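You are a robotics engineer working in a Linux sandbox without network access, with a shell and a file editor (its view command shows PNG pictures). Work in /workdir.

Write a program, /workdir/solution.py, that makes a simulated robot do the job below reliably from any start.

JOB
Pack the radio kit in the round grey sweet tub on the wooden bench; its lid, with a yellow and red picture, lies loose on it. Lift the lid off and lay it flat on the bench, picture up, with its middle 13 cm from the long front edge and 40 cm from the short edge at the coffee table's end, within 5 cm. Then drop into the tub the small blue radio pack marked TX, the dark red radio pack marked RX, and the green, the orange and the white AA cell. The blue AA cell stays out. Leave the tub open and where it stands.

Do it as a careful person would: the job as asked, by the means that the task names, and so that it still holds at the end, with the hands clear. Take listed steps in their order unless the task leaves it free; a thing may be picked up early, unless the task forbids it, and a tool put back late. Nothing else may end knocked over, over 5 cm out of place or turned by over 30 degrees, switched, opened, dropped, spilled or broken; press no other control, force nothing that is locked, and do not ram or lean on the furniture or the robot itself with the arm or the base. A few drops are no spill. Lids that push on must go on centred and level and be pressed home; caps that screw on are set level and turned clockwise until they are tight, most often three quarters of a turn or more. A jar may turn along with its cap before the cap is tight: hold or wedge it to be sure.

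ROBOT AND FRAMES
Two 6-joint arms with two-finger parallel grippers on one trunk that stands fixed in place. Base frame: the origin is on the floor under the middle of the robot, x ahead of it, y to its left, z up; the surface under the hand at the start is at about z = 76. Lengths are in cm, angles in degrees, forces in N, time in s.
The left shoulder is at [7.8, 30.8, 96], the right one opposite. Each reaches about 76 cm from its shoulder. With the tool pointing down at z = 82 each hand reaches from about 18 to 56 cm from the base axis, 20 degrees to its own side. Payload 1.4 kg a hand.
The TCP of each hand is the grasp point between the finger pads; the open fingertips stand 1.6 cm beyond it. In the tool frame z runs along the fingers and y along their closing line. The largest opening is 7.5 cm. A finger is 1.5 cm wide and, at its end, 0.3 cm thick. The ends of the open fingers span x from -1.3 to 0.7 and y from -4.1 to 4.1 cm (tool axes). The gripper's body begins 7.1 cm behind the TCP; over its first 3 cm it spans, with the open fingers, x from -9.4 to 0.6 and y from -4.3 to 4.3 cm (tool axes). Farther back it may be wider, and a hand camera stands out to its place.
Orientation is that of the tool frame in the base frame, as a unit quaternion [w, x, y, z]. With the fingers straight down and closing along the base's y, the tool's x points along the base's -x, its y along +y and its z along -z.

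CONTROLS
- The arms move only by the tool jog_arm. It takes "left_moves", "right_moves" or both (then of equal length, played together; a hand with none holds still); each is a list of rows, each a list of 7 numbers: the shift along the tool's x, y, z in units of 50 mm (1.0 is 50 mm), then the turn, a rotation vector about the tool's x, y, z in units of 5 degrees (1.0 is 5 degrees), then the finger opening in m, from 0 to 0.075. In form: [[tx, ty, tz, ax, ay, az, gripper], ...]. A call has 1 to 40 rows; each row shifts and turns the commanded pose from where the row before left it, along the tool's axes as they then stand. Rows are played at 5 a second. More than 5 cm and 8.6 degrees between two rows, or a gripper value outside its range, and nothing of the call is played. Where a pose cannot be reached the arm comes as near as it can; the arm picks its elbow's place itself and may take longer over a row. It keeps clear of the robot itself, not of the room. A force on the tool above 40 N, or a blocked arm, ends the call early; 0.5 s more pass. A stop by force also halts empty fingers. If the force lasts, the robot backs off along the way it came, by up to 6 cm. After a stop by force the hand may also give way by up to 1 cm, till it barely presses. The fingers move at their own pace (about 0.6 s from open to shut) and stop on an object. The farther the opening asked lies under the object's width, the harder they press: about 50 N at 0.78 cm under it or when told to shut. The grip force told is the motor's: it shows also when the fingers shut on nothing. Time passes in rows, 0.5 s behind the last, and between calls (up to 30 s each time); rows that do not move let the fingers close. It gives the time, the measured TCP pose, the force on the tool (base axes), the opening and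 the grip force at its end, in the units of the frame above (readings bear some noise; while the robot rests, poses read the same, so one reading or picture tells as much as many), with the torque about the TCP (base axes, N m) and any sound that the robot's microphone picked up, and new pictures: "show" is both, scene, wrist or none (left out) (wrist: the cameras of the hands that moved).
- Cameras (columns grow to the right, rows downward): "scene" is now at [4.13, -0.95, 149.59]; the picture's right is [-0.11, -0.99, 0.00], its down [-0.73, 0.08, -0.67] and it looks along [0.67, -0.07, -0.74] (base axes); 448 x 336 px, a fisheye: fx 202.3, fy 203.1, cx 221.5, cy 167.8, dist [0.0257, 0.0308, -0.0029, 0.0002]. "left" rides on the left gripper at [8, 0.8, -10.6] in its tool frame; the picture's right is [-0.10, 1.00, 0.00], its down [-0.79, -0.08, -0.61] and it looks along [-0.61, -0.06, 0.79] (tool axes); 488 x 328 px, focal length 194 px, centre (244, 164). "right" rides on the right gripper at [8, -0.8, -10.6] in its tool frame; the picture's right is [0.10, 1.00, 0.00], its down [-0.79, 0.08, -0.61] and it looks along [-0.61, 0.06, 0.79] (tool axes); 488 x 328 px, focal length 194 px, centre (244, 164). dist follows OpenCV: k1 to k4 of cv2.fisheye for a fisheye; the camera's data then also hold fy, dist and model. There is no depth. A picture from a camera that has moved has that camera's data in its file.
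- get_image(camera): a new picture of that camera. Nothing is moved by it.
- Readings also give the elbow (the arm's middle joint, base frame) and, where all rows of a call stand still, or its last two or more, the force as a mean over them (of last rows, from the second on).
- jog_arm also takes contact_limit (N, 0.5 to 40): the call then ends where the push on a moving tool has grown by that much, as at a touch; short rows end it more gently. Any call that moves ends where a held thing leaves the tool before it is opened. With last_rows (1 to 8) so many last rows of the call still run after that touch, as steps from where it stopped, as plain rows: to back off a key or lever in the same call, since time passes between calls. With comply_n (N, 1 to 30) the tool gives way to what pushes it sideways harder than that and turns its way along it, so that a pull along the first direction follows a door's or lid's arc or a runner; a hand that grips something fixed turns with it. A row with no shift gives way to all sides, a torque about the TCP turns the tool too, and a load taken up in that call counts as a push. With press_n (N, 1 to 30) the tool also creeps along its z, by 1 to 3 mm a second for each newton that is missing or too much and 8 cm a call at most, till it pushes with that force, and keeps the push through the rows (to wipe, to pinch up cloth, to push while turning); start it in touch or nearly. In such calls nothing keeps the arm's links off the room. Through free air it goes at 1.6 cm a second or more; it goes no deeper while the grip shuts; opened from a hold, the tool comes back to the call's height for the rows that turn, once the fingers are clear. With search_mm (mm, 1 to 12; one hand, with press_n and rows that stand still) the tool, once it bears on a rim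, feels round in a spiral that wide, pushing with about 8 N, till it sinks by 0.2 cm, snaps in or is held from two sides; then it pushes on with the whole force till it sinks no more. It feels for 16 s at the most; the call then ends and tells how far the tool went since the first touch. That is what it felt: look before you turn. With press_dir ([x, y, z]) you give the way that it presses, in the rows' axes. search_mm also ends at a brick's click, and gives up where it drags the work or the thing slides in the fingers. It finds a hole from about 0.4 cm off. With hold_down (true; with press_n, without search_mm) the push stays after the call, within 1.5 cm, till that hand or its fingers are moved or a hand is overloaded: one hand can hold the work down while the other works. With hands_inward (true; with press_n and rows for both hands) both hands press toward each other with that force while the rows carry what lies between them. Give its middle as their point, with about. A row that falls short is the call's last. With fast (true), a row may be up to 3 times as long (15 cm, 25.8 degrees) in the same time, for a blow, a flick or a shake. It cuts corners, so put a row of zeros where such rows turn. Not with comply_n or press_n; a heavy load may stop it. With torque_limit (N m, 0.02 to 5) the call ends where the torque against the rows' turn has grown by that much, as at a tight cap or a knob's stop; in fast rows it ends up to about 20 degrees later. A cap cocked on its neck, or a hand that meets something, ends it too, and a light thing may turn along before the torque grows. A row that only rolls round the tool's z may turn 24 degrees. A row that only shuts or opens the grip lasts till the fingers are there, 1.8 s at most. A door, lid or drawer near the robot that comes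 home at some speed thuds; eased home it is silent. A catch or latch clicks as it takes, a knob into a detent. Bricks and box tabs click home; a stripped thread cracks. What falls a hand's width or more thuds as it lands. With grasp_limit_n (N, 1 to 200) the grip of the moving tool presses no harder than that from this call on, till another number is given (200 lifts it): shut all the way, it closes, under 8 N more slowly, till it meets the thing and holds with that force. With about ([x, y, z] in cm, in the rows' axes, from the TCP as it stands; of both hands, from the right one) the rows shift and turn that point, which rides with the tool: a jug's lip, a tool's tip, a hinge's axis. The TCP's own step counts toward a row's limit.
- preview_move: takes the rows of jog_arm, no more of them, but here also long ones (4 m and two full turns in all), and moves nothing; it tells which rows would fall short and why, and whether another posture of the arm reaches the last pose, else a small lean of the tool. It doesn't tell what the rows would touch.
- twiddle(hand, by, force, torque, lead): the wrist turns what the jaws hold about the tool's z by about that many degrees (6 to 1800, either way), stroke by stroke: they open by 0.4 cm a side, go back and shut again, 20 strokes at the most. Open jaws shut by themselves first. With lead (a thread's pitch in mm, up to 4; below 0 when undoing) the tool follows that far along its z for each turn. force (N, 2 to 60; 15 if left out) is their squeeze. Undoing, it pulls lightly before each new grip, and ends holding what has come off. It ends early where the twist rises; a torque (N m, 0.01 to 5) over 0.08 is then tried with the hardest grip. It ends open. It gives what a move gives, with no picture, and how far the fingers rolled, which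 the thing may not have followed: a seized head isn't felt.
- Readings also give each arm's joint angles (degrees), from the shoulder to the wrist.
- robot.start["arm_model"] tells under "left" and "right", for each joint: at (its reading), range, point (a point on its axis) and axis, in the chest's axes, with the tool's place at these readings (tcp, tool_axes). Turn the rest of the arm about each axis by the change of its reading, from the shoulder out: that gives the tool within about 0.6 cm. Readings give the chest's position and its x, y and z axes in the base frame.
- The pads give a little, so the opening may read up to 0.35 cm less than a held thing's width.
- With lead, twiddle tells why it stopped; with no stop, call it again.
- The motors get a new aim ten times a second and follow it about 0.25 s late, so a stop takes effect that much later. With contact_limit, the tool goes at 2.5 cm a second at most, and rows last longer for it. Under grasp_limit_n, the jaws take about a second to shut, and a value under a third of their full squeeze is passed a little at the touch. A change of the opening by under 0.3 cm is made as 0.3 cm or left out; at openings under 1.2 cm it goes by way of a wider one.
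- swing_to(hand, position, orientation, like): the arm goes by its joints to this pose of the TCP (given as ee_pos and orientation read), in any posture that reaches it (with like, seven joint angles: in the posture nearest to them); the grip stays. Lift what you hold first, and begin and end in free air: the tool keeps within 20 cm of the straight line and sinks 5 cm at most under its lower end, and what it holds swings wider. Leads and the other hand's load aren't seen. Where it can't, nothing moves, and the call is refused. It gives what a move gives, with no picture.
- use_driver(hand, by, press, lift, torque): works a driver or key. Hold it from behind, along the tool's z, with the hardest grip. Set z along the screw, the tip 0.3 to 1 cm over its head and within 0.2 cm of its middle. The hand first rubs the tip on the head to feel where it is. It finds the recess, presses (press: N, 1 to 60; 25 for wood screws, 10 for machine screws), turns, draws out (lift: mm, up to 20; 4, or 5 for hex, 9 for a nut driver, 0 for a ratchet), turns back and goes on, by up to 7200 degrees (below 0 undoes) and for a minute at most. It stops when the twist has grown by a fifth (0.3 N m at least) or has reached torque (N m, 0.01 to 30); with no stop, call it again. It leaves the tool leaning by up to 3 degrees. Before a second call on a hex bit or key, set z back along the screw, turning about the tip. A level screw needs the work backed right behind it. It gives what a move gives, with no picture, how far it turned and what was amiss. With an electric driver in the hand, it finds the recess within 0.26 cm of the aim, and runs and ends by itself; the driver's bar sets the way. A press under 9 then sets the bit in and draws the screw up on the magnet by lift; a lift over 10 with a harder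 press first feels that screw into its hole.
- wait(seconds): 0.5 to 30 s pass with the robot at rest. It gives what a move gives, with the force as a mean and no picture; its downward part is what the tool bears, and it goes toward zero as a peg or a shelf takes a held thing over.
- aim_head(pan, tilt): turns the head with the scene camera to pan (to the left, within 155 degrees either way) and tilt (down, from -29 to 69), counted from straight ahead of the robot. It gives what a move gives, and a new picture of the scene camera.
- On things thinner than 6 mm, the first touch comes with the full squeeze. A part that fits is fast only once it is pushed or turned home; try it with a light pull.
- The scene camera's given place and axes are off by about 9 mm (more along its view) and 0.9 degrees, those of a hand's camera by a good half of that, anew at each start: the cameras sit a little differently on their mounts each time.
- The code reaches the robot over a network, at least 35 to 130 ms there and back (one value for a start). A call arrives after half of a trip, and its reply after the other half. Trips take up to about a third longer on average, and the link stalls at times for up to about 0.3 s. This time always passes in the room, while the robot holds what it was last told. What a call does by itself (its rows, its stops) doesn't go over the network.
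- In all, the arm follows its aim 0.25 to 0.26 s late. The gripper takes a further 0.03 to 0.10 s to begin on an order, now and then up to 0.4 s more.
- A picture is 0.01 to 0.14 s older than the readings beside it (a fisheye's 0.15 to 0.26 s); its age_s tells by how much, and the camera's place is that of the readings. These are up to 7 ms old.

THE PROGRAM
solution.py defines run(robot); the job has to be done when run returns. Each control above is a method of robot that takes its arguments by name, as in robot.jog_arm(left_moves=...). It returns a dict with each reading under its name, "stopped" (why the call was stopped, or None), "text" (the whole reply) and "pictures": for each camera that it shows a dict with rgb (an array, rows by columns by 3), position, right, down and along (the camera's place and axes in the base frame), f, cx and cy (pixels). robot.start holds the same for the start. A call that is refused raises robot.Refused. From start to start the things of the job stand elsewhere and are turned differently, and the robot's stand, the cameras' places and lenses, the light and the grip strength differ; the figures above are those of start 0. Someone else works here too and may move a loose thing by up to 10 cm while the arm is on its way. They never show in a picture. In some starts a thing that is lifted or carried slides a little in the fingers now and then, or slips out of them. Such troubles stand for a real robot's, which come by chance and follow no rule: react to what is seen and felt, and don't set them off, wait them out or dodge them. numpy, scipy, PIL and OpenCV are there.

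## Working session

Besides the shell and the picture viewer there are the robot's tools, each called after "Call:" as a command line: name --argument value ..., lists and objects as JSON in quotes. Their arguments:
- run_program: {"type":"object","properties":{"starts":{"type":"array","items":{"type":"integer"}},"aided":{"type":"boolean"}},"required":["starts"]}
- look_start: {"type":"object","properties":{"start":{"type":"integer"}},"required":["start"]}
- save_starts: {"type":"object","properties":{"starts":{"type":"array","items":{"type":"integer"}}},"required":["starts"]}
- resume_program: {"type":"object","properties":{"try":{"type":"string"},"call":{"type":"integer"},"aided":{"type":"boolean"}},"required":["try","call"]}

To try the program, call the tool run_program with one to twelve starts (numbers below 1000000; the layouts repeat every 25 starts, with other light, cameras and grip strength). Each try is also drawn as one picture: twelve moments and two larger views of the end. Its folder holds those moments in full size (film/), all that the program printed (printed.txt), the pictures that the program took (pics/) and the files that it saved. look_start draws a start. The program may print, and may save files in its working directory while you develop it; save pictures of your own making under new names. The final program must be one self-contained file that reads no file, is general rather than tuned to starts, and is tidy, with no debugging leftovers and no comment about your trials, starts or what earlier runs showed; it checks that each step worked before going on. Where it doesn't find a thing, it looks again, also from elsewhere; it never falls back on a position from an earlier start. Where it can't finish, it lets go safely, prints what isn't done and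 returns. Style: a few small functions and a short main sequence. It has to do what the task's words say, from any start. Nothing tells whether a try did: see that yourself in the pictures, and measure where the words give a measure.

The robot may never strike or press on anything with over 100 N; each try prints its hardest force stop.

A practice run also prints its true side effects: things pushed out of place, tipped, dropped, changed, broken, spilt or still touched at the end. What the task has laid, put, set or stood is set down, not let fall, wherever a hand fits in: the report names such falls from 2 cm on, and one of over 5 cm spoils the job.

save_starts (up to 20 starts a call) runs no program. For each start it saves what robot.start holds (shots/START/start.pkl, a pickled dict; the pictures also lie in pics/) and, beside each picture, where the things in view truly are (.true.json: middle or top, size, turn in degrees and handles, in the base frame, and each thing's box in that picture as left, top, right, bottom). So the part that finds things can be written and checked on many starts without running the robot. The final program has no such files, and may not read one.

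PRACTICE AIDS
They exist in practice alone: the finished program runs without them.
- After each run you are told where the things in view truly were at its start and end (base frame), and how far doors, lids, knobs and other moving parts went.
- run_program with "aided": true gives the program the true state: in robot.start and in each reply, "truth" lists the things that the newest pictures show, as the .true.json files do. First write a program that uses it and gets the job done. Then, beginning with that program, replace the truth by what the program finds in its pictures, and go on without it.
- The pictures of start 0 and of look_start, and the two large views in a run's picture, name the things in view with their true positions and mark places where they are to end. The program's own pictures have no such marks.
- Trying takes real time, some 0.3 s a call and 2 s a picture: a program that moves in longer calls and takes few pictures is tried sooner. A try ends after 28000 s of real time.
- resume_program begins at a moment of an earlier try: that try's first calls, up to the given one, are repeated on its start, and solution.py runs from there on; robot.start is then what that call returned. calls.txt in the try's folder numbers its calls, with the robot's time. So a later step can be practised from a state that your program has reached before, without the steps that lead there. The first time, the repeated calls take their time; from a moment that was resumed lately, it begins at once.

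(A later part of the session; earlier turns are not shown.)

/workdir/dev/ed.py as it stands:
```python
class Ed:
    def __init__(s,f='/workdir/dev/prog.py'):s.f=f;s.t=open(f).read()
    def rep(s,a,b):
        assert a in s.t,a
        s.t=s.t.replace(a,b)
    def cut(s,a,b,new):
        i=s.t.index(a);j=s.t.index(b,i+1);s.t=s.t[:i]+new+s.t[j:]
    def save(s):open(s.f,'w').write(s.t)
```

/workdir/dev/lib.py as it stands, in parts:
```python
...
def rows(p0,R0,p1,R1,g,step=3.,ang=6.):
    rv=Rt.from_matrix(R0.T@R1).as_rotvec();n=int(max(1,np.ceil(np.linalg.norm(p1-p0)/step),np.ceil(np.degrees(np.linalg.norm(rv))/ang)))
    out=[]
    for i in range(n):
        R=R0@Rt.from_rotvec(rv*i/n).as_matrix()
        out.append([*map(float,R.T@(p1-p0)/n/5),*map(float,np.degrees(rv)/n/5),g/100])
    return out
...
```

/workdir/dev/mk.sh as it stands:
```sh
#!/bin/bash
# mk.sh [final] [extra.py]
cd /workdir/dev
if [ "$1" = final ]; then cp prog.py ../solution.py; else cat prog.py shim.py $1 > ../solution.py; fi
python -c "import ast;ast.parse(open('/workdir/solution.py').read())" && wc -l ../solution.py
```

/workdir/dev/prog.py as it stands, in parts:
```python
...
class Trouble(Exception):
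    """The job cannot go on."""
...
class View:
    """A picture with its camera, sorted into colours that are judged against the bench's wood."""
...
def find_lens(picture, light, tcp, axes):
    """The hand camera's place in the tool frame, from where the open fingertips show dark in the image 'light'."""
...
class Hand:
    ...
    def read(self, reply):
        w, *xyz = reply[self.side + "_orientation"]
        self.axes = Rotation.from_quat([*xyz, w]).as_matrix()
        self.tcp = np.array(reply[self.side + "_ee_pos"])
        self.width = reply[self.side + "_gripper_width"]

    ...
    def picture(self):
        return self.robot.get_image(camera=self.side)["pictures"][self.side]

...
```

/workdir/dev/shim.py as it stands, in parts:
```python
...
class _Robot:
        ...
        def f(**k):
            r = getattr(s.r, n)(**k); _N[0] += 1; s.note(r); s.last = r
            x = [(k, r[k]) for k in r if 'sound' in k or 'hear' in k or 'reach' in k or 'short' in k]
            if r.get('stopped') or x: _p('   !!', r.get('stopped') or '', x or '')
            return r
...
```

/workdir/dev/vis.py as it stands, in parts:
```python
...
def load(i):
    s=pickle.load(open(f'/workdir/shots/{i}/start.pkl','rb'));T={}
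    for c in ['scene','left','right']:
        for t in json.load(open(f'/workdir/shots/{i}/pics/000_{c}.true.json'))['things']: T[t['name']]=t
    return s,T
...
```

```bash
cd /workdir/dev; cat > moved.py <<'E'
import sys,glob,pickle,numpy as np
N=['radio transmitter','radio receiver','green AA cell','orange AA cell','white AA cell','blue AA cell','sweet tub lid']
for d in sorted(glob.glob(f'/workdir/runs/{sys.argv[1]}*')):
    try:L=pickle.load(open(d+'/log.pkl','rb'))
    except: continue
    ev=[]
    for a,b in zip(L,L[1:]):
        for n in N:
            if n in a[6] and n in b[6]:
                p,q=np.array(a[6][n]['centre']),np.array(b[6][n]['centre']);t=np.array(b[6]['sweet tub']['centre'])
                if np.linalg.norm(p-q)>1 and q[2]<79 and np.linalg.norm((q-t)[:2])>9 and not (n==N[-1] and p[2]>80): ev.append(f'{n} @{a[0]}-{b[0]} {b[1]} {b[2]} {p}->{q}')
    print(d.split('/')[-1],ev)
E
python moved.py 01[0-9]; grep -h "left the tool" ../runs/0*/trace.txt | head; sed -n '/===== RX/,/packed/p' ../runs/013_start3/trace.txt | cut -c1-170
```

```text
010_start25 ['green AA cell @89-91 close_in green cell [ 32.1 -17.9  76.7]->[ 35.9 -21.3  76.7]']
010_start26 []
010_start27 []
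010_start28 ['radio receiver @57-60 close_in RX pack [ 48.5 -17.   77.3]->[ 53.7 -10.5  77.3]']
012_start29 []
012_start30 ['radio receiver @56-58 close_in RX pack [ 43.5 -12.   77.3]->[ 43.1 -17.4  77.3]']
012_start31 []
012_start32 []
012_start33 []
012_start34 []
012_start35 []
012_start36 []
013_start3 []
013_start37 []
013_start38 ['green AA cell @81-83 close_in green cell [ 37.5 -23.5  76.7]->[ 37.9 -16.7  76.7]']
013_start39 []
013_start40 []
013_start41 []
013_start42 []
013_start43 []
013_start44 []
013_start7 []
 15    !! stopped in row 5 (right hand): the held thing left the tool; the commanded pose is now the measured one 
 30    !! stopped in row 4 (right hand): the held thing left the tool; the commanded pose is now the measured one 
 46    !! stopped in row 5 (right hand): the held thing left the tool; the commanded pose is now the measured one 
 65    !! stopped in row 2 (right hand): the held thing left the tool; the commanded pose is now the measured one 
 81    !! stopped in row 2 (right hand): the held thing left the tool; the commanded pose is now the measured one 
 98    !! stopped in row 5 (right hand): the held thing left the tool; the commanded pose is now the measured one 
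116    !! stopped in row 4 (right hand): the held thing left the tool; the commanded pose is now the measured one 
 56 ===== RX pack
 57   mv locate x1 [ 33.09 -24.24  96.98] err [ 0.09 -0.24 -0.02] w 0.0 F [3.2, 1.5, 1.4] 
 58 find_item [] | true [48.5, -17.0, 77.3] 0 t90
 59   mv locate x1 [ 43.83 -29.91  94.19] err [-0.17  0.09  0.19] w 0.0 F [-10.0, 0.6, -2.1] 
 60 find_item [(([ 47.73, -17.19]), -7)] | true [48.5, -17.0, 77.3] 0 t90
 61   mv close_in x1 [ 43.57 -16.88  88.26] err [-0.08 -0.18 -0.37] w 5.02 F [4.4, 1.3, -0.4] 
 62 find_item [(([ 46.81, -17.25]), -4)] | true [48.5, -17.0, 77.3] 0 t90
 64   mv close_in x2 [ 44.28 -17.07  84.21] err [ 0.03 -0.   -0.19] w 5.02 F [-2.1, -0.5, 1.0] 
 65 find_item [(([ 47.02, -17.34]), -5)] | true [48.5, -17.0, 77.3] 0 t90
 67   mv close_in x2 [ 45.49 -17.19  81.88] err [0.1  0.01 0.02] w 5.02 F [-4.5, -0.4, -0.3] 
 68 find_item [(([ 46.73, -17.29]), -2)] | true [48.5, -17.0, 77.3] 0 t90
 69   mv grasp x1 [ 46.42 -17.07  78.59] err [0.09 0.21 0.15] w 5.02 F [-2.6, 0.0, 0.8] 
 70   mv grasp x1 [ 46.44 -17.07  78.57] err [ 0.02  0.   -0.02] w 3.26 F [-4.3, -1.1, 1.5] 
 72   mv rise x2 [ 46.45 -17.09  88.16] err [ 0.01 -0.02  0.16] w 3.26 F [5.0, 1.8, -1.5] 
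 72 grasp True | true [48.5, -16.8, 86.9] 1 t90
 73   mv look x1 [44.84 -3.31 90.19] err [ 0.11 -0.09  1.19] w 3.26 F [-4.1, -4.5, -2.4] 
 74 fit_circle [48.08 -0.74 80.78] | true [48.0, 0.0, 78.5] 0 t0
 75   mv put_in x1 [47.56 -1.87 84.94] err [ 0.    0.07 -0.06] w 3.26 F [-5.8, -2.9, -0.2] 
 76   mv put_in x1 [47.97 -1.7  79.59] err [0.41 0.24 0.36] w 3.26 F [0.2, 0.9, 1.3] 
 77   mv put_in x1 [47.96 -1.72 79.51] err [-0.01 -0.02 -0.08] w 4.25 F [-3.5, -1.9, 1.3] 
 79   mv rise x2 [48.03 -1.71 88.11] err [0.07 0.01 0.11] w 4.25 F [3.9, 2.8, -1.5] 
 79 put_in True
 80   mv look x1 [45.16 -3.16 89.59] err [ 0.38 -0.16  0.59] w 4.25 F [3.3, 2.0, -0.5] 
 81 fit_circle [48.02 -0.71 80.86] | true [48.0, 0.0, 78.5] 0 t0
 81 shows_in_tub True | true [49.8, -0.1, 77.7] 38 t90
 81 packed True | true [49.8, -0.1, 77.7] 38 t90
```

```bash
cd /workdir; grep -c "left the tool" runs/*/trace.txt | grep -v ":0"; grep -l -i "slip\|slid in\|left the tool" runs/*/printed.txt runs/*/calls.txt; python - <<'E'
import glob,pickle,numpy as np,re
# item drift in the fingers between grasp and tub
for d in sorted(glob.glob('/workdir/runs/01[023]*')):
    tr=open(d+'/trace.txt').read().split('\n');o=[]
    for l in tr:
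        m=re.search(r'grasp (\w+) \| true (\[.*\]) (-?\d+) t(\d+)',l)
        if m:o.append(m[4] if m[1]=='True' else 'MISS')
    L=pickle.load(open(d+'/log.pkl','rb'))
    N=dict(TX='radio transmitter',RX='radio receiver',gr='green AA cell',wh='white AA cell');N['or']='orange AA cell'
    q=[]
    for n,fn,cur,pic,tcp,axes,T in L:
        if fn=='look' and cur:
            t=T[N[cur[:2]]]
            if t['centre'][2]>83:q.append(f"{((np.array(t['centre'])-tcp)@axes).round(1)}t{t['tilt']}".replace('  ',' '))
    print(d[-11:],o,*q)
E
```

```text
runs/009_start25/trace.txt:7
010_start25 ['89', '90', '9', '11', '0'] [ 0.4 -0.8 1.1]t90 [ 0.3 -0.8 1.3]t91 [ 1.5 -0.8 1.2]t8 [ 0.6 -0.8 1.4]t11 [ 1.9 -0.8 1. ]t1
010_start26 ['89', '90', '1', '2', '1'] [-0.2 -0.6 1.4]t89 [-0.3 -0.7 1.6]t90 [ 0.3 -0.7 1.3]t2 [ 0. -0.6 1.4]t1 [ 0.9 -0.7 1.1]t1
010_start27 ['89', '90', '0', '0', '1'] [-2.2 0.8 2.1]t90 [-2.1 0.7 1.9]t90 [-1.3 0.7 1.2]t4 [-0.5 0.6 1.4]t1 [0.6 0.5 0.7]t6
010_start28 ['89', '90', '8', '6', '9'] [-1.9 0.5 1.7]t90 [-1.4 0.4 2.2]t89 [-0.4 0.3 1. ]t10 [-1.  0.4 1.4]t6 [-0.3 0.4 1. ]t11
012_start29 ['89', '90', '19', '0', '3'] [ 0.1 -1.  0.9]t91 [ 0.3 -0.9 1.2]t91 [ 1.6 -1.  1.1]t20 [ 1.1 -1.  1.3]t2 [ 1.3 -0.9 1.2]t4
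012_start30 ['89', '90', '15', '15', '1'] [-0.5 -0.5 1.4]t90 [-1.1 -0.5 1.9]t90 [ 0.4 -0.7 1.6]t22 [ 0.3 -0.6 1.8]t12 [ 0. -0.6 1.5]t6
012_start31 ['88', '90', '13', '1', '10'] [ 0.3 -0.8 1.3]t90 [ 0.1 -0.8 1.3]t91 [ 1. -0.8 1.3]t13 [ 1.6 -0.8 1.1]t1 [ 0.7 -0.8 1.6]t11
012_start32 ['89', '89', '1', '2', '8'] [-0.1 -0.2 1.2]t89 [-0.8 -0.2 1.3]t90 [ 0. -0.2 1.1]t15 [ 1. -0.  0.9]t4 [1.8 0. 0.6]t6
012_start33 ['89', '90', '0', '1', '1'] [-1.1 0.3 1.6]t91 [-1.4 0.4 1.8]t91 [-0.6 0.4 1.2]t3 [0.4 0.4 0.9]t2 [0.6 0.4 0.8]t3
012_start34 ['89', '90', '3', '2', '2'] [-1.2 0.3 1.8]t90 [-1.5 0.5 2.1]t91 [-0.1 0.3 1.3]t1 [-0.2 0.4 1.1]t3 [-0.2 0.3 1.2]t4
012_start35 ['89', '90', '1', '1', '1'] [ 1.2 -1.1 0.9]t94 [ 0.9 -1.1 1. ]t91 [ 1.9 -1.  1.3]t15 [ 2.7 -1.  0.9]t2 [ 0.9 -1.1 1.4]t14
012_start36 ['88', '90', '2', '1', '5'] [-2.1 0.9 2.1]t91 [-2.2 0.9 2. ]t91 [-0.5 0.9 0.7]t7 [-0.8 1.  1.1]t3 [-1.  1.1 0.8]t7
/013_start3 ['89', '90', '16', '3', '18'] [-1.1 0.4 1.7]t90 [-1.8 0.4 2.2]t90 [-0.7 0.4 1.1]t16 [-0.8 0.4 1.3]t3 [-0.6 0.5 1. ]t18
013_start37 ['89', '90', '1', '13', '2'] [-1.6 0.5 1.7]t91 [-1.6 0.5 2. ]t90 [-0.3 0.5 1. ]t2 [-0.6 0.5 1. ]t15 [-0.4 0.5 1.2]t8
013_start38 ['89', '90', '9', '0', '1'] [ 0.6 -0.2 1. ]t91 [-0. -0.2 1.5]t92 [ 1.4 -0.2 0.9]t11 [ 0.9 -0.2 1.1]t1 [ 0.3 -0.2 1.3]t2
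013_start39 ['89', '90', '12', '3', '1'] [ 0.1 -0.6 1.3]t90 [-0.3 -0.6 1.5]t91 [ 1.1 -0.6 1. ]t14 [ 0.2 -0.5 1.3]t2 [ 1. -0.5 1.1]t1
013_start40 ['89', '90', '0', '4', '5'] [ 0.1 -0.8 1.2]t91 [-0.3 -0.7 1.5]t93 [ 0.7 -0.5 1.4]t0 [ 0.6 -0.7 1.5]t5 [ 1.1 -0.8 1.2]t3
013_start41 ['89', '89', '10', '1', '2'] [-0.1 0.  1.3]t91 [-0.4 -0.  1.4]t91 [0.1 0. 1.2]t10 [0.1 0.1 1.2]t3 [0.8 0.1 0.9]t17
013_start42 ['89', '88', '1', '4', '10'] [-0.9 -0.1 1.4]t91 [-1. -0.1 1.5]t91 [ 1.1 -0.1 0.9]t2 [0.9 0. 0.9]t4 [ 0.1 -0.  1.1]t8
013_start43 []
013_start44 ['91', '88', '2', '0', '1'] [-0.3 -0.1 1.5]t94 [-0.5 -0.1 1.5]t91 [ 0.9 -0.1 0.9]t1 [ 0.6 -0.1 1. ]t2 [ 1. -0.1 0.9]t1
/013_start7 ['89', '90', '16', '3', '2'] [-0.1 -0.2 1.4]t90 [-0.6 -0.3 1.6]t90 [ 0.3 -0.1 1.1]t23 [ 1.4 -0.  0.8]t2 [ 2. -0.1 0.6]t1
```

```bash
cd /workdir/dev; python - <<'E'
from ed import Ed
e=Ed()
e.rep("[v - 30:v + 50, u - 35:u + 35]","[v - 35:v + 50, u - 40:u + 40]")
e.rep("+ u - 35, rows.min() + v - 30]","+ u - 40, rows.min() + v - 35]")
e.rep("np.linalg.norm(across @ (tip - lens)) < 0.08","np.linalg.norm(across @ (tip - lens)) < 0.2")
e.rep("(view.position - tcp) @ axes) < 2.5 else None","(view.position - tcp) @ axes) < 3 else None")
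e.rep('''            return
    raise Trouble("the hand camera does not show the fingertips")
''','''            return
    hand.lens = (picture["position"] - hand.tcp) @ hand.axes
''')
e.save()
E
cat > t14.py <<'E'
import json,glob,pickle
from prog import *
from PIL import Image
R=np.array([[0.10,1.0,0],[-0.79,0.08,-0.61],[-0.61,0.06,0.79]]);u,s,vt=np.linalg.svd(R);R=u@vt
for d in sorted(glob.glob('../runs/01[023]*')):
    fs=[f[:-4] for f in sorted(glob.glob(d+'/pics/*right.png'))[:2]]
    ims=[np.array(Image.open(f+'.png').convert('RGB')) for f in fs]
    p=json.load(open(fs[1]+'.json'));p['rgb']=ims[1];view=View(p)
    axes=view.axes.T@R; tcp=view.position-axes@np.array([8,-0.8,-10.6])
    print(d[-7:],find_lens(p,np.maximum(ims[0].max(2),ims[1].max(2)).astype('f4'),tcp,axes).round(2),end='; ')
E
python t14.py; ./mk.sh
```

```text
start25 [  7.69  -0.77 -10.68]; start26 [  7.68  -0.96 -10.28]; start27 [  8.23  -0.41 -10.73]; start28 [  8.11  -0.19 -10.1 ]; start29 [  7.62  -0.78 -10.85]; start30 [  8.26  -0.53 -11.69]; start31 [  8.14  -0.38 -10.31]; start32 [  7.4    0.06 -10.91]; start33 [  8.3   -0.71 -10.53]; start34 [  7.26  -1.18 -10.45]; start35 [ 7.8  -0.34 -9.33]; start36 [  7.52  -0.54 -10.35]; _start3 [  7.96  -0.08 -10.74]; start37 [ 6.6   0.36 -9.81]; start38 [  7.23  -0.65 -10.23]; start39 [  7.65  -0.12 -10.94]; start40 [  7.62  -0.88 -10.31]; start41 [  7.66  -0.43 -10.58]; start42 [  8.22  -0.42 -10.11]; start43 [ 7.43 -0.56 -9.74]; start44 [  7.52  -0.46 -10.2 ]; _start7 [ 8.23 -0.4  -9.61]; 695 ../solution.py
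```

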